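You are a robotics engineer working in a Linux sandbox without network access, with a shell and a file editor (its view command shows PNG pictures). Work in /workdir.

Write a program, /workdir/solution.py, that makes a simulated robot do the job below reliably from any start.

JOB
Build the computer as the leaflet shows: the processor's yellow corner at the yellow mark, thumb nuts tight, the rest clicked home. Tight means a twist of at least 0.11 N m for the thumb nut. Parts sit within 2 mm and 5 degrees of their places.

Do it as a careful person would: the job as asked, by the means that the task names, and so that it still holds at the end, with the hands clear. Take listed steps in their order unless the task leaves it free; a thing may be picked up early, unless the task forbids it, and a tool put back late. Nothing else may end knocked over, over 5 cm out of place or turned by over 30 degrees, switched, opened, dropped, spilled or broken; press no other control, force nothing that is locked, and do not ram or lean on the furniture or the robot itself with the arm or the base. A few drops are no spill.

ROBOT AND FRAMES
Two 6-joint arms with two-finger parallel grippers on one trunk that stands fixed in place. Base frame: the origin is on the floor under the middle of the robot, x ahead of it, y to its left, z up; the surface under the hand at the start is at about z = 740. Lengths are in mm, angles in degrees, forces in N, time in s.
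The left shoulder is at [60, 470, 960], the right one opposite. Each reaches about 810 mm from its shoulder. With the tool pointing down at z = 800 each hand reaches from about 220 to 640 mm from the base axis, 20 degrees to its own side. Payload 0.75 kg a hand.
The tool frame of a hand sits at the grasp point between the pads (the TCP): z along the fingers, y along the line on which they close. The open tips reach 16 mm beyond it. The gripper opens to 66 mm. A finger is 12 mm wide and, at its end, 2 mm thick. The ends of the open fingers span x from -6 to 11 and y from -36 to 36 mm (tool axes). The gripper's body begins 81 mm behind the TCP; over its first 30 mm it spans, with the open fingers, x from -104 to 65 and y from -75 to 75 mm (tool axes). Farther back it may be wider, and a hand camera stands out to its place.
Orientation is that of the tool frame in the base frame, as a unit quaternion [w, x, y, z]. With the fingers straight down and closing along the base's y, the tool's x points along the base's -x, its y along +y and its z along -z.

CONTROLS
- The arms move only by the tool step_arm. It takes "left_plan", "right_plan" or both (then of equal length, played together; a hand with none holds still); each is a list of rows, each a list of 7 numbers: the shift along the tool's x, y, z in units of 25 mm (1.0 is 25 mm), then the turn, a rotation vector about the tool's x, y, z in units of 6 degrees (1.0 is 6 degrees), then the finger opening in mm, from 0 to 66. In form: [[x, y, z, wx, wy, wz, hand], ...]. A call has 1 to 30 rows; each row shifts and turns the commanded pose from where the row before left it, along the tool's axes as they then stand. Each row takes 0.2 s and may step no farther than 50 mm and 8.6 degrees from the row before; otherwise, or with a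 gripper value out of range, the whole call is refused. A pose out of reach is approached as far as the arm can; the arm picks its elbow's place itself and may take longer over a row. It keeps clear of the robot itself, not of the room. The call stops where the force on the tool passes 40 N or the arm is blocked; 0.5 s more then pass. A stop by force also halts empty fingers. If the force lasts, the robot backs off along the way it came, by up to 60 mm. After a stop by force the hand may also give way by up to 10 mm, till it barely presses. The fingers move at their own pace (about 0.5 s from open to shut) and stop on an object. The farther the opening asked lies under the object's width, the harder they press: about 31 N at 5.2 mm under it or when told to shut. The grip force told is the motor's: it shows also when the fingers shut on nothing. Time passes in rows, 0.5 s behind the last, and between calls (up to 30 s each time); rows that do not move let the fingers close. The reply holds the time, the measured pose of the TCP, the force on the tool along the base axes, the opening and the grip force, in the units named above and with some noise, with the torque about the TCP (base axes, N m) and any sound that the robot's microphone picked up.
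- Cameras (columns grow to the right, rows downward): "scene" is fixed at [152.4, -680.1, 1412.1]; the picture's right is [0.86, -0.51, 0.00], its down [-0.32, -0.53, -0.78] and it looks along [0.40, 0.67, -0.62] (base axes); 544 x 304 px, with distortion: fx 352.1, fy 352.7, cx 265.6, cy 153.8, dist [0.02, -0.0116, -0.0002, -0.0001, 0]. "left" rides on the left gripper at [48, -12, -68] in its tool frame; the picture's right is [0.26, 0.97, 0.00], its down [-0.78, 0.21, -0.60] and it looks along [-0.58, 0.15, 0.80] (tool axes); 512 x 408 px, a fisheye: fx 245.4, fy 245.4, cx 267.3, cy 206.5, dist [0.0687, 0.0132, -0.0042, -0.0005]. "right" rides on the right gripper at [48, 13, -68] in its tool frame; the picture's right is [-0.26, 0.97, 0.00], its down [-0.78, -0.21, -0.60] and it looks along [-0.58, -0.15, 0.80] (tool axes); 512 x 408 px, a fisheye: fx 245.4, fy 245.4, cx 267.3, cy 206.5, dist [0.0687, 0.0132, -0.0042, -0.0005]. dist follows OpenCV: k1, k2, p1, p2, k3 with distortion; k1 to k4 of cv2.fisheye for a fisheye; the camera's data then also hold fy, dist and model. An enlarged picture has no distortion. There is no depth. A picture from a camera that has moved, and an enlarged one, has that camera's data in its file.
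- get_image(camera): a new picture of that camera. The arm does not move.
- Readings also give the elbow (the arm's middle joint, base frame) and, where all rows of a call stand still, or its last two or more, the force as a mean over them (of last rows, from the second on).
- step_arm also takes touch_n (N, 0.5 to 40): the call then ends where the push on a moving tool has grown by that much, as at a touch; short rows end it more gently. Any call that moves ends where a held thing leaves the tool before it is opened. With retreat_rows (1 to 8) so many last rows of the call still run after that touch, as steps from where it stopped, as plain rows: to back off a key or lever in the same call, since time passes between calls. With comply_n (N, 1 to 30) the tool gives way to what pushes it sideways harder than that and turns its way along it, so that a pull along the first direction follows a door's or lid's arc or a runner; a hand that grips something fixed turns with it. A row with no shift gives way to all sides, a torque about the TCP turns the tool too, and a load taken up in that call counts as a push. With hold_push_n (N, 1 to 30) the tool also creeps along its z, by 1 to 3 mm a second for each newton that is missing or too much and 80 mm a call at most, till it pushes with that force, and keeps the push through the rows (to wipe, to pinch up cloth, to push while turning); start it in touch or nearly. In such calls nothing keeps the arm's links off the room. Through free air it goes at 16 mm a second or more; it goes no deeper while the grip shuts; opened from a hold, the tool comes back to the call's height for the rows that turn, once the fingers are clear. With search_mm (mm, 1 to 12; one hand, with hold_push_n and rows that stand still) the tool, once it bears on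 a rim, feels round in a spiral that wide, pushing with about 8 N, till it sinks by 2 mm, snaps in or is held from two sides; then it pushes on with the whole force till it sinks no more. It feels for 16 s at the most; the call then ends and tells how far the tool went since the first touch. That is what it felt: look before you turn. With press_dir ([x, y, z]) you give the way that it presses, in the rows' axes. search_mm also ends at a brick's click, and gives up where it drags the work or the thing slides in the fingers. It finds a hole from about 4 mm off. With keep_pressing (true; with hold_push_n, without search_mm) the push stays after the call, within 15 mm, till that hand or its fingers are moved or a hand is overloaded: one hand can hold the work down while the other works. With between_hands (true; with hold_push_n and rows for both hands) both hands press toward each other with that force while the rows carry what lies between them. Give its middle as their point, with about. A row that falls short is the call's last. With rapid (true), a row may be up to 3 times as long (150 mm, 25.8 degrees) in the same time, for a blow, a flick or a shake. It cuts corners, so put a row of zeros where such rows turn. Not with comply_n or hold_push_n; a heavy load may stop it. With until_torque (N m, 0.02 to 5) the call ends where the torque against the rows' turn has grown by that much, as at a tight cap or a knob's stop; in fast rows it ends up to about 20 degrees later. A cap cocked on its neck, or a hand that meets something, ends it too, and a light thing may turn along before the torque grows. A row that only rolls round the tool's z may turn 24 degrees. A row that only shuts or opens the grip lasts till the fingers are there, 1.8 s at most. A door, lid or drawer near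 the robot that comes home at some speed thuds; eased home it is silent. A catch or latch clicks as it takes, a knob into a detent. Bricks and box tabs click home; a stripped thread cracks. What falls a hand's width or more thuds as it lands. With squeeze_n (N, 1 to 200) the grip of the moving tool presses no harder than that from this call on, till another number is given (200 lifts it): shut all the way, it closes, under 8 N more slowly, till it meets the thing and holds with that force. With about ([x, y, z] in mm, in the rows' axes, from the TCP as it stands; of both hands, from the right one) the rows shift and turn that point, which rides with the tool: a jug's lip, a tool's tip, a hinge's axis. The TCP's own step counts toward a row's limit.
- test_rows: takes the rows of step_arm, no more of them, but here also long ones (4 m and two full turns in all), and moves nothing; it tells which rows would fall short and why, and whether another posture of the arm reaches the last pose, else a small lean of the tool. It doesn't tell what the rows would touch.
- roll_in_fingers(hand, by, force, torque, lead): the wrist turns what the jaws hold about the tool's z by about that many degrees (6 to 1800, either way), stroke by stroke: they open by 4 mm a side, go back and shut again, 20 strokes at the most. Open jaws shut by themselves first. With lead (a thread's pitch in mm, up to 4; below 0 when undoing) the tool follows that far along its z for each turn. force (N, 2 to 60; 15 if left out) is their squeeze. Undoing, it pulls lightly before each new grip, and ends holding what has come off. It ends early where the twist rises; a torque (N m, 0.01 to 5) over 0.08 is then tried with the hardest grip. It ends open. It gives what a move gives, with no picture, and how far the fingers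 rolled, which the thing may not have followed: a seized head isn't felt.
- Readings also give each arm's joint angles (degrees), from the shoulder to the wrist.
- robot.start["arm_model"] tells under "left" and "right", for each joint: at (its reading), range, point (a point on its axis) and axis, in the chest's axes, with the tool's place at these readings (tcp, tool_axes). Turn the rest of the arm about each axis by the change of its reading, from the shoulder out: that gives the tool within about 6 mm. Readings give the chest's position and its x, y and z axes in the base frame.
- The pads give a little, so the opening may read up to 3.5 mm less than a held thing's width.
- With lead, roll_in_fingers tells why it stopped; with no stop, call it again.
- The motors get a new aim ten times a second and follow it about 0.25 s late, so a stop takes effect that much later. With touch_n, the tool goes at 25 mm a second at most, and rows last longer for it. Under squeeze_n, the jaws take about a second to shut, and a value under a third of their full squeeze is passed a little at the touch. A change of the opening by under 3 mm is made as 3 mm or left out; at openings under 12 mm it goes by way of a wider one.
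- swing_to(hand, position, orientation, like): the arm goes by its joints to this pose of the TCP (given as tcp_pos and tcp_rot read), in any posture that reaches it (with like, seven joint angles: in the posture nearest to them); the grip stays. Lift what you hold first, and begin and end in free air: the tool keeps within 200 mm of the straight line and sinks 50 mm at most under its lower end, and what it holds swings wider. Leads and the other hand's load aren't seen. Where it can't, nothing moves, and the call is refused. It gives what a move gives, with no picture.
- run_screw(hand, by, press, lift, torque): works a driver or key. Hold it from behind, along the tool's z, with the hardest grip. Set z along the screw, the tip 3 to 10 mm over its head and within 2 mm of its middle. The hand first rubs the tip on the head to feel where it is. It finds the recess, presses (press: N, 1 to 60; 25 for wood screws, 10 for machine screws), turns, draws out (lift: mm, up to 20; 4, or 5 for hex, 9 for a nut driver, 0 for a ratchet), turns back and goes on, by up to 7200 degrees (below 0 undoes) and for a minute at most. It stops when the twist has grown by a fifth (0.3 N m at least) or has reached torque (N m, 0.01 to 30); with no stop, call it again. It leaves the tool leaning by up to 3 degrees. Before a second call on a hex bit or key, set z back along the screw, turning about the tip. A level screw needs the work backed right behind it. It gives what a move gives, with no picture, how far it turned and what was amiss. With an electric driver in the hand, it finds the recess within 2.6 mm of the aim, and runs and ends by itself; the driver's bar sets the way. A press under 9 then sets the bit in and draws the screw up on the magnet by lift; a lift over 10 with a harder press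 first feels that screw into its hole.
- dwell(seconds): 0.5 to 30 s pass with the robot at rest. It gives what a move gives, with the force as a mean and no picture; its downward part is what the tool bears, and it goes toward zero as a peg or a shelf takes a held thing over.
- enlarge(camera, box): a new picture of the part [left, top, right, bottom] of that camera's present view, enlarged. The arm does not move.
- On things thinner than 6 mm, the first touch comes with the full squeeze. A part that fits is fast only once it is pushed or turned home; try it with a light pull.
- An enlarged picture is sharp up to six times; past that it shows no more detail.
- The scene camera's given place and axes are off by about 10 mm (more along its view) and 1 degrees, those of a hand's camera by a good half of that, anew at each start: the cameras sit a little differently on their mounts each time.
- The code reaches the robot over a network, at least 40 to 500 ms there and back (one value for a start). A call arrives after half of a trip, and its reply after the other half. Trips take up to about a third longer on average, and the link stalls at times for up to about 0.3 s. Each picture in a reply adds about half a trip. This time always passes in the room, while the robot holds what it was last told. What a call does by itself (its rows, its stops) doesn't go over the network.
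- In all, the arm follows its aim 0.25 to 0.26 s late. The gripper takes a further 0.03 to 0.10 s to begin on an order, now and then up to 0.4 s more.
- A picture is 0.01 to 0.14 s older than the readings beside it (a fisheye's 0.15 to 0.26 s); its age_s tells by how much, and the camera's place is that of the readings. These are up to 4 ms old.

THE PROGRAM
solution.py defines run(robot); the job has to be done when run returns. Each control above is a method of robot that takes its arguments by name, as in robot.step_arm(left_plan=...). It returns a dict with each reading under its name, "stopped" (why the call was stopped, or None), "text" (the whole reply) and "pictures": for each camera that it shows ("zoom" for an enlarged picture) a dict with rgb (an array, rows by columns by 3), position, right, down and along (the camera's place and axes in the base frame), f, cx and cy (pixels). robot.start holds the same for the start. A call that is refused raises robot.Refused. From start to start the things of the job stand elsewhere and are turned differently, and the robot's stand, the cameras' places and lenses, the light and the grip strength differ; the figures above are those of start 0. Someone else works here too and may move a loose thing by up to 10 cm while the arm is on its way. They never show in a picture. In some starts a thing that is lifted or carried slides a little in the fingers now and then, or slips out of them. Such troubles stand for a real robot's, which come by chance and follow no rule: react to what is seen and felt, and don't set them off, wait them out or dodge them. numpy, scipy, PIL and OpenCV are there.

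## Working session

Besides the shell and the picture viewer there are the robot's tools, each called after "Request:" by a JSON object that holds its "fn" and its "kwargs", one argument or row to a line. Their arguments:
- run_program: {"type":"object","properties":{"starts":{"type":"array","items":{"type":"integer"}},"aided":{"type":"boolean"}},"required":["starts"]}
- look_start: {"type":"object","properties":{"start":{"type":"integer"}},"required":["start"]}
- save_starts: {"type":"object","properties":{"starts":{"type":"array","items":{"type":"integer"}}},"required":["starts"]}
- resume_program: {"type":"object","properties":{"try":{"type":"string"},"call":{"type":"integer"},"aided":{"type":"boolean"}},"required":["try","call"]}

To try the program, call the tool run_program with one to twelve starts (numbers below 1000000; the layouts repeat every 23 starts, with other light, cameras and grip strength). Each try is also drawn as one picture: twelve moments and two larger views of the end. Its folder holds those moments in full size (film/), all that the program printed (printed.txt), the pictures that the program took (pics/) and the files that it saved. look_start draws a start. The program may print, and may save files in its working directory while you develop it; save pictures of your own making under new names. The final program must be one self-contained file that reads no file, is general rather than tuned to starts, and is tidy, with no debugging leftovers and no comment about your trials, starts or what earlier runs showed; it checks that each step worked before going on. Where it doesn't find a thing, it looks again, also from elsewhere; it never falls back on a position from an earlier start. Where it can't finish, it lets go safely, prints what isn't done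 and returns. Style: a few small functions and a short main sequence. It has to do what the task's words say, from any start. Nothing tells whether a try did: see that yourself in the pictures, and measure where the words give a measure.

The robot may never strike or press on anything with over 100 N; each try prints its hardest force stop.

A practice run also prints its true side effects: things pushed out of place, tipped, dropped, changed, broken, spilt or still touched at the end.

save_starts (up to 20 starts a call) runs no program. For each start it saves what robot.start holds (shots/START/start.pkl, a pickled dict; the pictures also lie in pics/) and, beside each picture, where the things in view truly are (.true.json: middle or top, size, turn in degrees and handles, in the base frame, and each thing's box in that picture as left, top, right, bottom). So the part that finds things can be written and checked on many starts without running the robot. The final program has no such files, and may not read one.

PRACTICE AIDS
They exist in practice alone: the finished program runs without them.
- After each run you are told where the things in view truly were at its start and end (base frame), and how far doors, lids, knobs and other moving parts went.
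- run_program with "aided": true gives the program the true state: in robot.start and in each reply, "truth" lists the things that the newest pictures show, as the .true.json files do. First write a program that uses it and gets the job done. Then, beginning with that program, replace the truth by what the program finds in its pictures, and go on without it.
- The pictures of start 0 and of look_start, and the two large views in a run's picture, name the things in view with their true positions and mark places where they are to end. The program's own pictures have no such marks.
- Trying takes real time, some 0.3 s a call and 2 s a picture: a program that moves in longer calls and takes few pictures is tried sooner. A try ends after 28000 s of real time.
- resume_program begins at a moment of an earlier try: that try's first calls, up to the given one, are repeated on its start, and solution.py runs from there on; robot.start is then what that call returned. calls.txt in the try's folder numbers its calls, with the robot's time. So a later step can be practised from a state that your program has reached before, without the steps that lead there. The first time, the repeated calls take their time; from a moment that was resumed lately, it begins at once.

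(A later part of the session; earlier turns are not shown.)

Request:
{"fn": "run_program", "kwargs": {
  "starts": [47,48,50,76,63,51]
}}

```text
start 47: the program ran to its end; ended at 1075 s after 639 calls; force stops 0; side effects: none; picture: runs/041_start47/film.png
truly, at the start (base frame, mm): green motherboard middle [550.0, 270.0, 775.0], turned -90.0 degrees; processor middle [385.0, 190.0, 760.0], turned -90.0 degrees; copper cooler middle [385.0, 310.0, 766.0], turned -90.0 degrees; thumb nut middle [380.0, 115.0, 769.0], turned -90.0 degrees; thumb nut middle [407.0, 62.0, 756.0], turned -94.0 degrees; thumb nut middle [316.0, -3.0, 753.0], turned -134.0 degrees; thumb nut middle [380.0, -41.0, 769.0], turned -90.0 degrees; cooler fan middle [380.0, -110.0, 755.0], turned -90.0 degrees; purple heat sink middle [365.0, -205.0, 755.0], turned -90.0 degrees; memory stick middle [590.0, -215.0, 768.0], turned -90.0 degrees; memory stick middle [590.0, -260.0, 768.0], turned -90.0 degrees; graphics card middle [480.0, -337.0, 787.0], turned -90.0 degrees; sound card middle [415.0, -341.0, 780.0], turned -90.0 degrees; teal drive middle [610.0, -320.0, 798.0], turned -90.0 degrees; teal drive middle [610.0, -380.0, 798.0], turned -90.0 degrees; green power button middle [360.0, -310.0, 761.0], turned -90.0 degrees
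truly, at the end (base frame, mm): green motherboard middle [528.0, 62.0, 781.0], turned -93.0 degrees; processor middle [386.0, 191.0, 760.0], turned -90.0 degrees; copper cooler middle [386.0, 311.0, 766.0], turned -90.0 degrees; thumb nut middle [381.0, 116.0, 769.0], turned -90.0 degrees; thumb nut middle [405.0, 63.0, 756.0], turned -159.0 degrees; thumb nut middle [313.0, -1.0, 752.0], turned 154.0 degrees; thumb nut middle [432.0, -22.0, 789.0], turned -140.0 degrees; cooler fan middle [381.0, -109.0, 755.0], turned -90.0 degrees; purple heat sink middle [366.0, -204.0, 755.0], turned -90.0 degrees; memory stick middle [591.0, -214.0, 768.0], turned -90.0 degrees; memory stick middle [591.0, -259.0, 768.0], turned -90.0 degrees; graphics card middle [481.0, -337.0, 787.0], turned -90.0 degrees; sound card middle [416.0, -340.0, 780.0], turned -90.0 degrees; teal drive middle [611.0, -319.0, 798.0], turned -90.0 degrees; teal drive middle [611.0, -379.0, 798.0], turned -90.0 degrees; green power button middle [361.0, -309.0, 761.0], turned -90.0 degrees
Trouble: the right arm stopped: stopped in row 17 (right hand): the held thing left the tool; the commanded pose is now the measured one.
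Trouble: the right arm stopped: stopped in row 14 (right hand): the held thing left the tool; the commanded pose is now the measured one.
Trouble: the right arm stopped: stopped in row 18 (right hand): the held thing left the tool; the commanded pose is now the measured one.
Trouble: the right arm stopped: stopped in row 13 (right hand): the held thing left the tool; the commanded pose is now the measured one.
Trouble: the right arm stopped: stopped in row 14 (right hand): the held thing left the tool; the commanded pose is now the measured one.
Trouble: the right arm stopped: stopped in row 20 (right hand): the held thing left the tool; the commanded pose is now the measured one.

start 48: the program ran to its end; ended at 1689 s after 970 calls; force stops 0; side effects: none; picture: runs/041_start48/film.png
truly, at the start (base frame, mm): green motherboard middle [600.0, 270.0, 775.0], turned -90.0 degrees; processor middle [435.0, 190.0, 760.0], turned -90.0 degrees; copper cooler middle [435.0, 310.0, 766.0], turned -90.0 degrees; thumb nut middle [361.0, 140.0, 752.0], turned 160.0 degrees; thumb nut middle [383.0, 51.0, 756.0], turned 145.0 degrees; thumb nut middle [362.0, -21.0, 752.0], turned 158.0 degrees; thumb nut middle [385.0, -82.0, 756.0], turned 16.0 degrees; cooler fan middle [430.0, -110.0, 755.0], turned -90.0 degrees; purple heat sink middle [385.0, -400.0, 755.0], turned -117.0 degrees; memory stick middle [640.0, -215.0, 768.0], turned -90.0 degrees; memory stick middle [640.0, -260.0, 768.0], turned -90.0 degrees; graphics card middle [530.0, -338.0, 787.0], turned -90.0 degrees; sound card middle [465.0, -341.0, 780.0], turned -90.0 degrees; teal drive middle [660.0, -320.0, 798.0], turned -90.0 degrees; teal drive middle [660.0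, -380.0, 798.0], turned -90.0 degrees; green power button middle [410.0, -310.0, 761.0], turned -90.0 degrees
truly, at the end (base frame, mm): green motherboard middle [563.0, 64.0, 781.0], turned -84.0 degrees; copper cooler middle [435.0, 311.0, 766.0], turned -93.0 degrees; thumb nut middle [643.0, 163.0, 789.0], turned 166.0 degrees; thumb nut middle [384.0, 51.0, 756.0], turned 145.0 degrees; thumb nut middle [362.0, -22.0, 752.0], turned -157.0 degrees; thumb nut middle [482.0, -34.0, 789.0], turned 124.0 degrees; cooler fan middle [431.0, -110.0, 755.0], turned -90.0 degrees; purple heat sink middle [386.0, -399.0, 755.0], turned -117.0 degrees; memory stick middle [641.0, -215.0, 768.0], turned -90.0 degrees; memory stick middle [641.0, -260.0, 768.0], turned -90.0 degrees; graphics card middle [531.0, -338.0, 787.0], turned -90.0 degrees; sound card middle [466.0, -341.0, 780.0], turned -90.0 degrees; teal drive middle [661.0, -320.0, 798.0], turned -90.0 degrees; teal drive middle [661.0, -380.0, 798.0], turned -90.0 degrees; green power button middle [411.0, -310.0, 761.0], turned -90.0 degrees
Trouble: the motherboard does not go into its place.
Trouble: the motherboard slipped out of the fingers.
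Trouble: the right arm stopped: stopped in row 2 (right hand): the arm was blocked; the commanded pose is now the measured one.

start 50: the program ran to its end; ended at 1188 s after 849 calls; force stops 0; side effects: none; picture: runs/041_start50/film.png
truly, at the start (base frame, mm): green motherboard middle [550.0, 270.0, 775.0], turned -90.0 degrees; processor middle [385.0, 190.0, 760.0], turned -90.0 degrees; copper cooler middle [352.0, 339.0, 766.0], turned -176.0 degrees; thumb nut middle [380.0, 115.0, 769.0], turned -90.0 degrees; thumb nut middle [386.0, 42.0, 756.0], turned 179.0 degrees; thumb nut middle [380.0, 11.0, 769.0], turned -90.0 degrees; thumb nut middle [380.0, -41.0, 769.0], turned -90.0 degrees; cooler fan middle [380.0, -110.0, 755.0], turned -90.0 degrees; purple heat sink middle [307.0, 76.0, 752.0], turned 81.0 degrees; memory stick middle [590.0, -215.0, 768.0], turned -90.0 degrees; memory stick middle [590.0, -260.0, 768.0], turned -90.0 degrees; graphics card middle [480.0, -337.0, 787.0], turned -90.0 degrees; sound card middle [415.0, -341.0, 780.0], turned -90.0 degrees; teal drive middle [610.0, -320.0, 798.0], turned -90.0 degrees; teal drive middle [610.0, -380.0, 798.0], turned -90.0 degrees; green power button middle [360.0, -310.0, 761.0], turned -90.0 degrees
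truly, at the end (base frame, mm): green motherboard middle [534.0, 60.0, 781.0], turned -90.0 degrees; processor middle [386.0, 191.0, 760.0], turned -90.0 degrees; copper cooler middle [353.0, 340.0, 766.0], turned -176.0 degrees; thumb nut middle [381.0, 116.0, 769.0], turned -90.0 degrees; thumb nut middle [387.0, 45.0, 756.0], turned 111.0 degrees; thumb nut middle [381.0, 12.0, 769.0], turned -90.0 degrees; thumb nut middle [444.0, -31.0, 789.0], turned -152.0 degrees; cooler fan middle [381.0, -109.0, 755.0], turned -90.0 degrees; purple heat sink middle [307.0, 77.0, 751.0], turned 84.0 degrees; memory stick middle [591.0, -214.0, 768.0], turned -90.0 degrees; memory stick middle [591.0, -259.0, 768.0], turned -90.0 degrees; graphics card middle [481.0, -336.0, 787.0], turned -90.0 degrees; sound card middle [416.0, -340.0, 780.0], turned -90.0 degrees; teal drive middle [611.0, -319.0, 798.0], turned -90.0 degrees; teal drive middle [611.0, -379.0, 798.0], turned -90.0 degrees; green power button middle [361.0, -309.0, 761.0], turned -90.0 degrees
Trouble: the right arm stopped: stopped in row 19 (right hand): the held thing left the tool; the commanded pose is now the measured one.
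Trouble: the right arm stopped: stopped in row 16 (right hand): the held thing left the tool; the commanded pose is now the measured one.
Trouble: the right arm stopped: stopped in row 21 (right hand): the held thing left the tool; the commanded pose is now the measured one.
Trouble: the right arm stopped: stopped in row 23 (right hand): the held thing left the tool; the commanded pose is now the measured one.
Trouble: the right arm stopped: stopped in row 21 (right hand): the held thing left the tool; the commanded pose is now the measured one.
Trouble: the right arm stopped: stopped in row 16 (right hand): the held thing left the tool; the commanded pose is now the measured one.

start 76: the program ran to its end; ended at 1929 s after 1583 calls; force stops 0; side effects: none; picture: runs/041_start76/film.png
truly, at the start (base frame, mm): green motherboard middle [600.0, 220.0, 775.0], turned -90.0 degrees; processor middle [435.0, 140.0, 760.0], turned -90.0 degrees; copper cooler middle [435.0, 260.0, 766.0], turned -90.0 degrees; thumb nut middle [340.0, 75.0, 748.0], turned -114.0 degrees; thumb nut middle [399.0, 12.0, 756.0], turned 172.0 degrees; thumb nut middle [347.0, -19.0, 748.0], turned -172.0 degrees; thumb nut middle [354.0, -112.0, 748.0], turned 145.0 degrees; cooler fan middle [430.0, -160.0, 755.0], turned -90.0 degrees; purple heat sink middle [415.0, -255.0, 755.0], turned -90.0 degrees; memory stick middle [640.0, -265.0, 768.0], turned -90.0 degrees; memory stick middle [640.0, -310.0, 768.0], turned -90.0 degrees; graphics card middle [530.0, -387.0, 787.0], turned -90.0 degrees; sound card middle [465.0, -391.0, 780.0], turned -90.0 degrees; teal drive middle [660.0, -370.0, 798.0], turned -90.0 degrees; teal drive middle [660.0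, -430.0, 798.0], turned -90.0 degrees; green power button middle [410.0, -360.0, 761.0], turned -90.0 degrees
truly, at the end (base frame, mm): green motherboard middle [578.0, -3.0, 781.0], turned -73.0 degrees; processor middle [435.0, 140.0, 760.0], turned -90.0 degrees; copper cooler middle [435.0, 260.0, 766.0], turned -90.0 degrees; thumb nut middle [340.0, 75.0, 748.0], turned -114.0 degrees; thumb nut middle [399.0, 12.0, 756.0], turned 172.0 degrees; thumb nut middle [347.0, -19.0, 748.0], turned -172.0 degrees; thumb nut middle [535.0, -251.0, 756.0], turned -77.0 degrees; cooler fan middle [430.0, -160.0, 755.0], turned -90.0 degrees; purple heat sink middle [415.0, -255.0, 755.0], turned -90.0 degrees; memory stick middle [641.0, -265.0, 768.0], turned -90.0 degrees; memory stick middle [640.0, -310.0, 768.0], turned -90.0 degrees; graphics card middle [530.0, -387.0, 787.0], turned -90.0 degrees; sound card middle [465.0, -391.0, 780.0], turned -90.0 degrees; teal drive middle [660.0, -370.0, 798.0], turned -90.0 degrees; teal drive middle [660.0, -430.0, 798.0], turned -90.0 degrees; green power button middle [410.0, -360.0, 761.0], turned -90.0 degrees
Trouble: the motherboard slipped out of the fingers.
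Trouble: the right arm stopped: stopped in row 2 (right hand): the held thing left the tool; the commanded pose is now the measured one.
Trouble: the fingers did not close as they should.
Trouble: the thumb nut does not go into its place.
Trouble: the thumb nut does not sit right.
Trouble: the thumb nut does not go into its place.
Trouble: the right arm stopped: stopped in row 17 (right hand): the held thing left the tool; the commanded pose is now the measured one.
Trouble: no hand can take the thumb nut to its place.
Trouble: no hand can take the thumb nut to its place.

start 63: the program ran to its end; ended at 1449 s after 698 calls; force stops 0; side effects: none; picture: runs/041_start63/film.png
truly, at the start (base frame, mm): green motherboard middle [550.0, 170.0, 775.0], turned -90.0 degrees; processor middle [385.0, 90.0, 760.0], turned -90.0 degrees; copper cooler middle [385.0, 210.0, 766.0], turned -90.0 degrees; thumb nut middle [308.0, 24.0, 748.0], turned -145.0 degrees; thumb nut middle [293.0, -19.0, 747.0], turned 93.0 degrees; thumb nut middle [380.0, -89.0, 769.0], turned -90.0 degrees; thumb nut middle [302.0, -119.0, 751.0], turned 156.0 degrees; cooler fan middle [357.0, -498.0, 755.0], turned 98.0 degrees; purple heat sink middle [365.0, -305.0, 755.0], turned -90.0 degrees; memory stick middle [590.0, -315.0, 768.0], turned -90.0 degrees; memory stick middle [590.0, -360.0, 768.0], turned -90.0 degrees; graphics card middle [480.0, -438.0, 787.0], turned -90.0 degrees; sound card middle [415.0, -441.0, 780.0], turned -90.0 degrees; teal drive middle [610.0, -420.0, 798.0], turned -90.0 degrees; teal drive middle [610.0, -480.0, 798.0], turned -90.0 degrees; green power button middle [360.0, -410.0, 761.0], turned -90.0 degrees
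truly, at the end (base frame, mm): green motherboard middle [514.0, -97.0, 781.0], turned -94.0 degrees; processor middle [386.0, 90.0, 760.0], turned -90.0 degrees; copper cooler middle [386.0, 210.0, 766.0], turned -90.0 degrees; thumb nut middle [308.0, 24.0, 748.0], turned -145.0 degrees; thumb nut middle [609.0, -13.0, 789.0], turned 8.0 degrees; thumb nut middle [418.0, -181.0, 789.0], turned -180.0 degrees; thumb nut middle [301.0, -117.0, 751.0], turned 100.0 degrees; cooler fan middle [357.0, -498.0, 755.0], turned 98.0 degrees; purple heat sink middle [366.0, -305.0, 755.0], turned -90.0 degrees; memory stick middle [591.0, -315.0, 768.0], turned -90.0 degrees; memory stick middle [591.0, -360.0, 768.0], turned -90.0 degrees; graphics card middle [480.0, -437.0, 787.0], turned -90.0 degrees; sound card middle [415.0, -441.0, 780.0], turned -90.0 degrees; teal drive middle [610.0, -420.0, 798.0], turned -90.0 degrees; teal drive middle [610.0, -480.0, 798.0], turned -90.0 degrees; green power button middle [360.0, -410.0, 761.0], turned -90.0 degrees

start 51: the program ran to its end; ended at 1526 s after 1067 calls; force stops 0; side effects: none; picture: runs/041_start51/film.png
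truly, at the start (base frame, mm): green motherboard middle [550.0, 220.0, 775.0], turned -90.0 degrees; processor middle [385.0, 140.0, 760.0], turned -90.0 degrees; copper cooler middle [385.0, 260.0, 766.0], turned -90.0 degrees; thumb nut middle [315.0, 96.0, 753.0], turned 177.0 degrees; thumb nut middle [380.0, 13.0, 769.0], turned -90.0 degrees; thumb nut middle [380.0, -39.0, 769.0], turned -90.0 degrees; thumb nut middle [380.0, -91.0, 769.0], turned -90.0 degrees; cooler fan middle [380.0, -160.0, 755.0], turned -90.0 degrees; purple heat sink middle [335.0, -440.0, 755.0], turned -43.0 degrees; memory stick middle [590.0, -265.0, 768.0], turned -90.0 degrees; memory stick middle [590.0, -310.0, 768.0], turned -90.0 degrees; graphics card middle [480.0, -387.0, 787.0], turned -90.0 degrees; sound card middle [415.0, -391.0, 780.0], turned -90.0 degrees; teal drive middle [610.0, -370.0, 798.0], turned -90.0 degrees; teal drive middle [610.0, -430.0, 798.0], turned -90.0 degrees; green power button middle [444.0, -287.0, 761.0], turned -3.0 degrees
truly, at the end (base frame, mm): green motherboard middle [540.0, 9.0, 781.0], turned -79.0 degrees; processor middle [386.0, 141.0, 760.0], turned -90.0 degrees; copper cooler middle [386.0, 261.0, 766.0], turned -90.0 degrees; thumb nut middle [315.0, 95.0, 752.0], turned -123.0 degrees; thumb nut middle [381.0, 14.0, 769.0], turned -90.0 degrees; thumb nut middle [381.0, -38.0, 769.0], turned -90.0 degrees; thumb nut middle [468.0, -96.0, 789.0], turned -146.0 degrees; cooler fan middle [381.0, -159.0, 755.0], turned -90.0 degrees; purple heat sink middle [336.0, -439.0, 755.0], turned -43.0 degrees; memory stick middle [591.0, -264.0, 768.0], turned -90.0 degrees; memory stick middle [591.0, -309.0, 768.0],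 turned -90.0 degrees; graphics card middle [481.0, -386.0, 787.0], turned -90.0 degrees; sound card middle [416.0, -390.0, 780.0], turned -90.0 degrees; teal drive middle [611.0, -369.0, 798.0], turned -90.0 degrees; teal drive middle [611.0, -429.0, 798.0], turned -90.0 degrees; green power button middle [445.0, -286.0, 761.0], turned -3.0 degrees
Trouble: the motherboard does not go into its place.
Trouble: the right arm stopped: stopped in row 29 (right hand): the held thing left the tool; the commanded pose is now the measured one.
Trouble: the right arm stopped: stopped in row 26 (right hand): the held thing left the tool; the commanded pose is now the measured one.
Trouble: the right arm stopped: stopped in row 19 (right hand): the held thing left the tool; the commanded pose is now the measured one.
Trouble: the right arm stopped: stopped in row 20 (right hand): the held thing left the tool; the commanded pose is now the measured one.
Trouble: the right arm stopped: stopped in row 21 (right hand): the held thing left the tool; the commanded pose is now the measured one.
Trouble: the right arm stopped: stopped in row 21 (right hand): the held thing left the tool; the commanded pose is now the measured one.
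```

```bash
cd /workdir/runs; grep -v "spot \|^\[.*\] \[" 041_start47/say.txt | cut -c1-210 | head -150
```

```text
[32 61s] INSTALL motherboard left 0.23 [ 11.21  88.1   24.76   0.   160.     0.  ] 20.0 12.509435088144976
[44 89s] pick look 0.73 [ 0.14 -1.1  -0.45 -0.43 -0.17 -0.21]
[48 93s] pick look 0.67 [ 0.06 -0.27 -0.56  0.08 -0.1   0.  ]
[52 99s] at grasp True [ 0.28 -0.9   0.08  0.09 -0.03 -0.27]
[67 117s]  settled True [-0.52  0.15  0.1  -0.1  -0.    0.12]
[128 176s] DONE motherboard True False [ 0.25  0.86  0.29  0.12 -0.08 -0.32]
[128 176s] STEP 0 True wall 159 cpu 31
[129 178s] checkpoint s0
[129 178s] DRAG 22.34 5.99 0.4 [-12.  36.   0.] 0.0 1 [  80.   -126.     25.41]
[135 193s] at grasp True [ 0.6   0.02  0.89 -0.03 -0.24  0.24]
[177 244s] INSTALL thumb nut right 0.04 [ -2.7   -0.72  45.5  178.46  23.49   0.  ] 0.0 12.42484978305685
[190 269s] pick look 0.66 [ 0.28  0.19  0.57  0.03 -0.38 -7.14]
[194 273s] pick look 0.72 [ 0.27 -0.11  0.97  0.03  0.01 -2.64]
[197 278s] at grasp True [ 0.86  0.4   0.39  0.09 -0.07 -0.15]
[212 294s]  settled True [ 0.27  0.02  0.9   0.11  0.07 -0.01]
[238 317s] DONE thumb nut True False [-0.16  0.01 -0.04 -0.   -0.23  0.  ]
[238 317s] strokes right 182 0.0
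   #276 step_arm: stopped in row 17 (right hand): the held thing left the tool; the commanded pose is now the measured one
[276 515s] TROUBLE the right arm stopped: stopped in row 17 (right hand): the held thing left the tool; the commanded pose is now the measured one
[304 562s] INSTALL thumb nut right 0.11 [ -0.    -2.8   45.5  127.28 127.28   0.  ] 0.0 11.686746113832747
[317 585s] pick look 0.6 [ 0.3   0.95  0.41 -0.01  0.13  2.34]
[321 589s] pick look 0.59 [ 0.01  0.08  0.68  0.03 -0.03 -0.02]
[322 592s] at grasp True [-0.13  0.61  0.72  0.21 -0.01  0.02]
[341 614s]  settled False [-4.55 -0.9  -3.36 -0.48  0.73  0.25]
[352 624s]  settled False [ -3.56  -2.39 -11.13  -0.91   1.06   0.04]
[363 635s]  settled False [-1.87 -2.29 -6.55 -0.67  0.59 -0.04]
[374 646s]  settled False [ -5.2   -3.35 -19.33  -1.31   1.39   0.14]
[401 673s] DONE thumb nut True False [-0.73 -1.21 -8.18 -0.13 -1.05  0.  ]
[401 673s] strokes right 182 0.0
   #412 step_arm: stopped in row 14 (right hand): the held thing left the tool; the commanded pose is now the measured one
[412 699s] TROUBLE the right arm stopped: stopped in row 14 (right hand): the held thing left the tool; the commanded pose is now the measured one
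[428 721s] strokes right 182 0.0
   #442 step_arm: stopped in row 18 (right hand): the held thing left the tool; the commanded pose is now the measured one
[442 764s] TROUBLE the right arm stopped: stopped in row 18 (right hand): the held thing left the tool; the commanded pose is now the measured one
[463 798s] INSTALL thumb nut right 0.1 [ -0.    -2.8   45.5  127.28 127.28   0.  ] 0.0 10.39825410074458
[475 816s] pick look 0.64 [-0.88  0.92  0.34 -0.06  0.1   1.64]
[479 820s] pick look 0.57 [-0.06  0.12  0.33 -0.06  0.11 -0.14]
[480 823s] at grasp True [-0.78 -0.45 -0.38 -0.02  0.2   0.15]
[499 845s]  settled False [ -5.85  -5.24 -13.31  -1.42   1.5    0.17]
[510 856s]  settled False [-3.31 -2.09 -5.93 -0.66  0.7  -0.01]
[521 867s]  settled False [ -4.67  -1.28 -15.2   -0.89   0.89   0.31]
[532 878s]  settled False [-1.91 -3.02 -2.13 -0.55  0.46  0.01]
[551 895s] DONE thumb nut True False [-0.89 -0.71 -5.9  -0.78 -0.44 -0.  ]
[551 895s] strokes right 182 0.0
   #561 step_arm: stopped in row 13 (right hand): the held thing left the tool; the commanded pose is now the measured one
[561 920s] TROUBLE the right arm stopped: stopped in row 13 (right hand): the held thing left the tool; the commanded pose is now the measured one
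[589 967s] strokes right 182 0.0
   #600 step_arm: stopped in row 14 (right hand): the held thing left the tool; the commanded pose is now the measured one
[600 1005s] TROUBLE the right arm stopped: stopped in row 14 (right hand): the held thing left the tool; the commanded pose is now the measured one
[616 1028s] strokes right 182 0.0
   #630 step_arm: stopped in row 20 (right hand): the held thing left the tool; the commanded pose is now the measured one
[630 1061s] TROUBLE the right arm stopped: stopped in row 20 (right hand): the held thing left the tool; the commanded pose is now the measured one
[634 1066s] STEP 1 False wall 813 cpu 132
[635 1068s] checkpoint s1
[639 1075s] end
```

```bash
cd /workdir/runs; sed -n '1,200p' 041_start47/say.txt | grep -v "spot " | cut -c1-170 | sed -n '9,135p'
```

```text
[32 61s] found 0.28 [-93.01  82.05   6.65] [0.06 0.99 0.14]
[32 61s] found 0.26 [-183.9    17.83    2.71] [-0.72 -0.67 -0.17]
[32 61s] INSTALL motherboard left 0.23 [ 11.21  88.1   24.76   0.   160.     0.  ] 20.0 12.509435088144976
[36 81s] build 0.71 [ 0.04 -1.96 -0.    0.   -0.   -0.03] [ 0.04 -1.94 -0.    0.   -0.   -0.03]
[44 89s] pick look 0.73 [ 0.14 -1.1  -0.45 -0.43 -0.17 -0.21]
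[48 93s] pick look 0.67 [ 0.06 -0.27 -0.56  0.08 -0.1   0.  ]
[52 99s] at grasp True [ 0.28 -0.9   0.08  0.09 -0.03 -0.27]
[53 100s] gripped 23.5 [ 1.14 -0.4   0.74  0.16 -0.23 -0.35] [ 0.2 -0.8  0.2]
[57 104s] lifted True 23.5 [ 0.51 -0.12  1.04 -0.08  0.02 -0.24] [ 0.5 -0.4 -4.6]
[66 114s] sight True [-0.85 -1.5  26.11 -0.    0.3  -0.33] [ 0.14  0.01  1.29 -0.1  -0.36 -0.24]
[67 117s]  settled True [-0.52  0.15  0.1  -0.1  -0.    0.12]
[73 120s] sight True [-0.42  0.25 16.03 -0.09 -0.01  0.13] [-0.   -0.06  1.2  -0.14 -0.32 -0.24]
[91 138s] peck 0 [ 2.17  0.4   3.74 -0.17 -0.49  1.5 ] [1.3 2.6 1.1]
[98 143s] sight True [ 0.86 -0.06  5.93 -0.95  2.43  1.24] [ 0.14 -0.49  0.64  0.55 -3.27  0.02]
[103 150s] peck 1 [ 0.96 -0.26  8.59 -0.98 -0.11  0.49] [ 2.3 -1.8 -1. ]
[112 159s] peck 2 [ 0.    0.55  0.34 -0.25 -0.94 -0.32] [-13.2   9.5   8.1]
[119 164s] sight True [ 0.25  0.46  0.13  0.07 -0.1  -0.23] [-0.02 -0.42  0.61  0.4  -4.21  0.  ]
[128 176s] DONE motherboard True False [ 0.25  0.86  0.29  0.12 -0.08 -0.32]
[128 176s] STEP 0 True wall 159 cpu 31
[129 178s] checkpoint s0
[129 178s] DRAG 22.34 5.99 0.4 [-12.  36.   0.] 0.0 1 [  80.   -126.     25.41]
[135 193s] at grasp True [ 0.6   0.02  0.89 -0.03 -0.24  0.24]
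[136 194s] gripped 15.7 [-0.93  1.73 -0.41 -0.08 -0.15  0.33] [ 1.2 -0.6  1.5]
[137 195s] haul [-11.85  37.94  -0.18   0.31  -0.27   0.43] [-0.33  1.12  0.  ] [-0.9 -3.1 -3.3] 15.7
[138 196s] haul [-11.74  37.95  -0.17   0.37  -0.36   0.47] [-0.65  2.25  0.  ] [-1.2 -4.7 -3.2] 15.7
[139 197s] haul [-11.74  37.84  -0.14   0.42  -0.41   0.55] [-0.96  3.36  0.  ] [ 0.5 -5.8 -0.2] 15.7
[140 198s] haul [-11.82  37.84  -0.15   0.39  -0.39   0.58] [-1.29  4.49  0.  ] [ 0.4 -6.8  0.9] 15.7
[141 200s] haul [-11.69  37.85  -0.15   0.39  -0.4    0.58] [-1.6   5.61  0.  ] [ 0.1 -8.7  0.1] 15.7
[142 201s] haul [-11.66  37.75  -0.17   0.37  -0.39   0.57] [-1.91  6.73  0.  ] [ -2.2 -12.7  -0.3] 15.7
[143 202s] haul [-11.64  37.75  -0.16   0.37  -0.39   0.57] [-2.22  7.86  0.  ] [ -2.  -15.1  -0.1] 15.7
[144 203s] haul [-11.44  37.62  -0.24   0.41  -0.44   0.65] [-2.5   8.97  0.  ] [ -0.1 -14.1  -1.8] 15.7
[145 204s] haul [-11.61  37.63  -0.43   0.35  -0.45   0.67] [-2.82 10.1   0.  ] [  1.  -14.2  -0.5] 15.7
[146 205s] haul [-11.06  36.44  -0.25   0.3   -0.43   0.65] [-3.06 11.08  0.  ] [  3.6 -13.3  -1.9] 15.7
[147 206s] haul [-5.98 26.89 -0.33 -0.42 -0.57  0.44] [-2.68 10.95  0.  ] [  0.6 -12.7  -5.2] 15.7
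[148 207s] haul [-1.49 15.89 -0.53 -0.48 -0.4   0.07] [-2.15 10.72  0.  ] [ -2.3 -14.1   0.6] 15.7
[149 208s] haul [ 1.36  5.54 -0.74 -0.43 -0.55  0.17] [-1.69 10.58  0.  ] [ -0.3 -15.7  -2.1] 15.7
[150 209s] haul [ 4.3  -3.15 -1.04 -0.42 -0.59 -0.06] [-1.12 10.16  0.  ] [  3.  -11.   -5.2] 15.7
[151 210s] haul [ 5.37 -5.62 -0.77 -0.5  -0.39 -0.07] [-0.41  9.42  0.  ] [ -0.6 -13.4  -1.6] 15.7
[152 212s] haul [ 5.39 -5.71 -0.76 -0.49 -0.4  -0.07] [0.29 8.66 0.  ] [ -1.1 -11.6  -2.9] 15.7
[153 213s] haul [ 5.38 -5.71 -0.66 -0.47 -0.44 -0.11] [1.   7.91 0.  ] [ -2.6 -11.7  -2.1] 15.7
[154 214s] haul [ 5.3  -5.7  -0.66 -0.48 -0.43 -0.1 ] [1.7  7.16 0.  ] [-3.4 -9.6 -0.5] 15.7
[155 215s] haul [ 5.31 -5.8  -0.56 -0.49 -0.43 -0.11] [2.4 6.4 0. ] [-3.6 -8.2  0.2] 15.7
[156 216s] haul [ 5.3  -5.83 -0.66 -0.38 -0.38 -0.08] [3.09 5.63 0.  ] [-5.9 -8.7 -3.4] 15.7
[157 217s] haul [ 5.2  -5.94 -0.57 -0.38 -0.38 -0.08] [3.78 4.85 0.  ] [-5.2 -6.4 -2.4] 15.7
[158 218s] haul [ 5.2  -5.94 -0.57 -0.38 -0.38 -0.08] [4.46 4.07 0.  ] [-8.6 -7.  -1.3] 15.7
[159 219s] haul [ 3.97 -6.57 -0.6  -0.47  0.06 -0.32] [4.98 3.2  0.  ] [-2.9 -1.4 -3.9] 15.7
[160 220s] haul [ 3.88 -6.56 -0.6  -0.48  0.07 -0.32] [5.48 2.34 0.  ] [-5.7 -2.3 -2.8] 15.7
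[161 221s] haul [ 3.76 -6.57 -0.48 -0.5   0.02 -0.34] [5.97 1.47 0.  ] [-5.5  0.6 -0.7] 15.7
[162 222s] haul [ 3.76 -6.58 -0.48 -0.5   0.02 -0.34] [6.46 0.6  0.  ] [-7.1  1.6 -1.4] 15.7
[163 223s] haul [ 3.68 -6.67 -0.49 -0.52  0.04 -0.35] [ 6.93 -0.28  0.  ] [-8.4  1.6 -2.2] 15.7
[164 224s] haul [ 3.5  -6.59 -0.31 -0.51  0.16 -0.44] [ 7.39 -1.16  0.  ] [-7.6  3.7  3.5] 15.7
[165 226s] haul [ 3.49 -6.59 -0.42 -0.44  0.19 -0.46] [ 7.84 -2.03  0.  ] [-10.4   2.5  -2. ] 15.7
[166 227s] haul [ 3.21 -6.38 -0.43 -0.44  0.21 -0.45] [ 8.25 -2.87  0.  ] [-7.1  6.9 -2.9] 15.7
[167 228s] haul [-0.03 -2.09 -0.64 -0.03  0.38 -0.31] [ 8.24 -3.15  0.  ] [-7.7  4.9 -3.8] 15.7
[175 242s] build 0.89 [-1.43  0.64  0.   -0.   -0.01  0.57] [-12.45  35.82  -0.    -0.    -0.01   0.77]
[177 244s] build 0.88 [ 0.08 -0.    0.   -0.   -0.   -0.01] [-12.37  35.83  -0.    -0.    -0.01   0.76]
[177 244s] INSTALL thumb nut right 0.04 [ -2.7   -0.72  45.5  178.46  23.49   0.  ] 0.0 12.42484978305685
[181 260s] build 0.74 [ 0.66  0.05  0.   -0.   -0.   -0.09] [-11.71  35.96  -0.    -0.    -0.01   0.66]
[190 269s] pick look 0.66 [ 0.28  0.19  0.57  0.03 -0.38 -7.14]
[194 273s] pick look 0.72 [ 0.27 -0.11  0.97  0.03  0.01 -2.64]
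[197 278s] at grasp True [ 0.86  0.4   0.39  0.09 -0.07 -0.15]
[198 279s] gripped 16.2 [ 0.98 -0.36  0.01 -0.11 -0.16 -0.09] [-0.7 -0.2  2. ]
[202 282s] lifted True 16.2 [ 0.96  0.16 -0.08 -0.8   0.29 -0.01] [ 0.2  0.7 -1.4]
[211 291s] sight True [ 0.95 -0.88 18.2   0.02 -0.17 -0.05] [ 0.95  0.2  -0.12 -0.84  0.45 -0.04]
[212 294s]  settled True [ 0.27  0.02  0.9   0.11  0.07 -0.01]
[218 297s] sight True [-0.06 -0.01  9.72  0.12  0.09 -0.07] [ 1.17  0.21 -0.06 -0.88  0.47 -0.02]
[222 302s] peck 0 [-0.93 -0.14  0.22 -0.29  0.57  0.01] [-5.  -4.9  1.3]
[229 307s] sight True [ 0.05  0.02  0.38  0.05 -0.54  0.01] [ 0.95  0.21 -0.46 -1.37  1.78 -0.02]
[238 317s] DONE thumb nut True False [-0.16  0.01 -0.04 -0.   -0.23  0.  ]
[238 317s] strokes right 182 0.0
[249 344s] 175 [-0.25 -0.42  1.58] [ 1.48  0.22 -0.9 ] [0.03 0.   0.03] [-0.8  0.  -2.9] 16.5
[252 357s] 350 [ 0.71 -0.71  1.49] [-0.96  0.02  1.27] [-0.13 -0.07  0.08] [ 2.2  2.8 -0.2] 16.2
[254 371s] 525 [-0.09  0.47  0.91] [0.16 0.21 1.19] [-0.06  0.09  0.05] [ 2.4  4.8 -1.3] 16.2
[256 384s] 700 [-1.47  1.57  0.74] [1.03 0.27 0.71] [0.03 0.03 0.03] [ 1.8  2.3 -0.2] 16.5
[258 397s] 875 [-1.5   0.21  0.11] [1.43 0.26 0.62] [-0.04  0.12  0.08] [1.1 2.5 0.5] 16.5
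[260 411s] 1050 [-1.4   2.1   0.92] [0.64 0.52 0.84] [0.1  0.06 0.06] [ 0.9  0.9 -0.1] 16.2
[262 424s] 1225 [-1.27  1.57  0.33] [0.96 0.6  0.55] [0.04 0.   0.07] [ 0.7  1.4 -0.8] 16.2
[264 438s] 1400 [-2.61  1.81 -0.28] [ 2.21  1.06 -0.23] [0.08 0.08 0.05] [-0.1  0.7  0.2] 16.2
[266 451s] 1575 [-1.87  1.32  0.15] [1.19 0.98 0.38] [ 0.15 -0.02  0.05] [-1.1 -2.   0. ] 16.5
[268 464s] 1750 [-0.49  1.8  -0.5 ] [ 0.06  1.03 -0.11] [-0.1   0.05  0.04] [ 1.7  1.9 -0.5] 16.5
[270 477s] 1925 [-1.88  2.   -0.04] [1.   1.07 0.29] [0.08 0.05 0.06] [-0.1 -0.6 -0.2] 16.2
[272 491s] 2100 [-1.25  1.61 -0.21] [0.93 1.08 0.62] [0.06 0.06 0.09] [ 1.1  1.2 -0.1] 16.2
[274 504s] 2275 [-1.13  0.27 -0.09] [-0.57  0.87  0.7 ] [ 0.02 -0.07  0.09] [ 1.9  2.  -0.5] 16.2
   #276 step_arm: stopped in row 17 (right hand): the held thing left the tool; the commanded pose is now the measured one
[276 515s] TROUBLE the right arm stopped: stopped in row 17 (right hand): the held thing left the tool; the commanded pose is now the measured one
[285 525s] study 0.84 [-54.59  -9.03  40.13] [ 0.01 -0.    1.  ] -7.04
[292 536s] study 0.46 [-55.91 -12.54  45.09] [0.02 0.02 1.  ] -9.82
[297 547s] study 0.48 [-56.14 -10.73  40.24] [0.02 0.   1.  ] -7.86
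[304 562s] study 0.72 [-54.39 -11.2   39.3 ] [-0.    0.01  1.  ] -11.98
[304 562s] INSTALL thumb nut right 0.11 [ -0.    -2.8   45.5  127.28 127.28   0.  ] 0.0 11.686746113832747
[308 571s] build 0.69 [ 2.85  3.82  0.   -0.   -0.   -0.47] [-8.86 40.15 -0.   -0.   -0.01  0.19]
[317 585s] pick look 0.6 [ 0.3   0.95  0.41 -0.01  0.13  2.34]
[321 589s] pick look 0.59 [ 0.01  0.08  0.68  0.03 -0.03 -0.02]
[322 592s] at grasp True [-0.13  0.61  0.72  0.21 -0.01  0.02]
[323 593s] gripped 16.5 [ 0.43  0.74  0.36  0.3  -0.11 -0.02] [0.4 1.1 6.3]
[327 597s] lifted True 16.5 [ 0.13  0.65  0.15 -0.73 -1.6  -0.01] [  5.6   6.1 -11.3]
[336 606s] sight True [-2.31 -6.78 -4.72  0.39  0.23  0.06] [ 0.54  4.    1.01 -2.34 -1.04  0.05]
[341 614s]  settled False [-4.55 -0.9  -3.36 -0.48  0.73  0.25]
[347 617s] sight True [-2.5   2.03  2.77 -0.15  2.02  0.36] [ 0.2   1.21  3.63 -2.48 -2.69  0.05]
[352 624s]  settled False [ -3.56  -2.39 -11.13  -0.91   1.06   0.04]
[358 628s] sight True [-0.11 -1.04 -4.08 -0.12  0.45  0.44] [ 0.19  0.31  3.66 -3.14 -2.59  0.27]
[363 635s]  settled False [-1.87 -2.29 -6.55 -0.67  0.59 -0.04]
[369 638s] sight True [ 1.91 -3.16 -2.8  -2.96 -1.33  0.65] [ 0.31  1.1   5.64 -0.49 -1.36  0.04]
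[374 646s]  settled False [ -5.2   -3.35 -19.33  -1.31   1.39   0.14]
[374 646s] peck 0 [ -5.2   -3.35 -10.03  -1.31   1.39  -0.  ] [ 6.  10.1 -9.9]
[381 651s] sight True [-1.01 -2.73 -8.79 -1.04 -0.99  0.72] [ 0.45  0.35  7.41 -0.59  0.31  0.11]
[385 658s] peck 1 [-2.24 -2.53 -2.04 -1.18  0.78 -0.99] [ -8.7 -10.7  -6.5]
[392 663s] sight True [-0.95 -1.55 -7.8  -0.55 -0.67 -0.37] [ 0.41 -0.31  8.36 -1.5   1.83  0.2 ]
[401 673s] DONE thumb nut True False [-0.73 -1.21 -8.18 -0.13 -1.05  0.  ]
[401 673s] strokes right 182 0.0
   #412 step_arm: stopped in row 14 (right hand): the held thing left the tool; the commanded pose is now the measured one
[412 699s] TROUBLE the right arm stopped: stopped in row 14 (right hand): the held thing left the tool; the commanded pose is now the measured one
[421 709s] study 0.77 [-55.15  -7.51  38.54] [-0.02  0.01  1.  ] -6.56
[428 721s] study 0.68 [-54.69  -8.81  41.75] [-0.01  0.01  1.  ] -6.18
[428 721s] strokes right 182 0.0
[439 752s] 175 [0.7  1.76 3.07] [-0.55 -0.61  1.2 ] [-0.06 -0.04  0.13] [ 2.4  3.2 -0.2] 16.2
   #442 step_arm: stopped in row 18 (right hand): the held thing left the tool; the commanded pose is now the measured one
[442 764s] TROUBLE the right arm stopped: stopped in row 18 (right hand): the held thing left the tool; the commanded pose is now the measured one
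[451 774s] study 0.84 [-55.32  -6.6   40.24] [-0.01 -0.    1.  ] -11.28
[458 788s] study 0.33 [-57.97  -8.19  40.53] [-0.01  0.    1.  ] -16.51
[463 798s] study 0.64 [-58.41  -7.73  41.07] [-0. -0.  1.] -15.21
[463 798s] INSTALL thumb nut right 0.1 [ -0.    -2.8   45.5  127.28 127.28   0.  ] 0.0 10.39825410074458
[467 804s] build 0.75 [-3.99  0.56  0.   -0.   -0.   -1.62] [-12.83  41.99  -0.    -0.01  -0.01  -1.43]
[475 816s] pick look 0.64 [-0.88  0.92  0.34 -0.06  0.1   1.64]
[479 820s] pick look 0.57 [-0.06  0.12  0.33 -0.06  0.11 -0.14]
[480 823s] at grasp True [-0.78 -0.45 -0.38 -0.02  0.2   0.15]
[481 824s] gripped 16.5 [ 0.47 -0.28 -0.7   0.14  0.02  0.13] [-0.4 -0.1  6.1]
```

```bash
cd /workdir; ls; ls runs | tail -12; wc -l dev/src/*
```

```text
dev
pics
runs
shots
solution.py
start0
tab.py
v
039_start144
040_start121
040_start144
040_start52
040_start75
040_start98
041_start47
041_start48
041_start50
041_start51
041_start63
041_start76
  215 dev/src/a_geom.py
  208 dev/src/b_vision.py
  216 dev/src/c_kit.py
   66 dev/src/d_kin.py
  282 dev/src/e_arm.py
  147 dev/src/f_scene.py
  122 dev/src/f_search.py
  213 dev/src/g_plan.py
  269 dev/src/h_skills.py
   49 dev/src/i_screw.py
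   98 dev/src/j_drag.py
   79 dev/src/k_main.py
 1964 total
```

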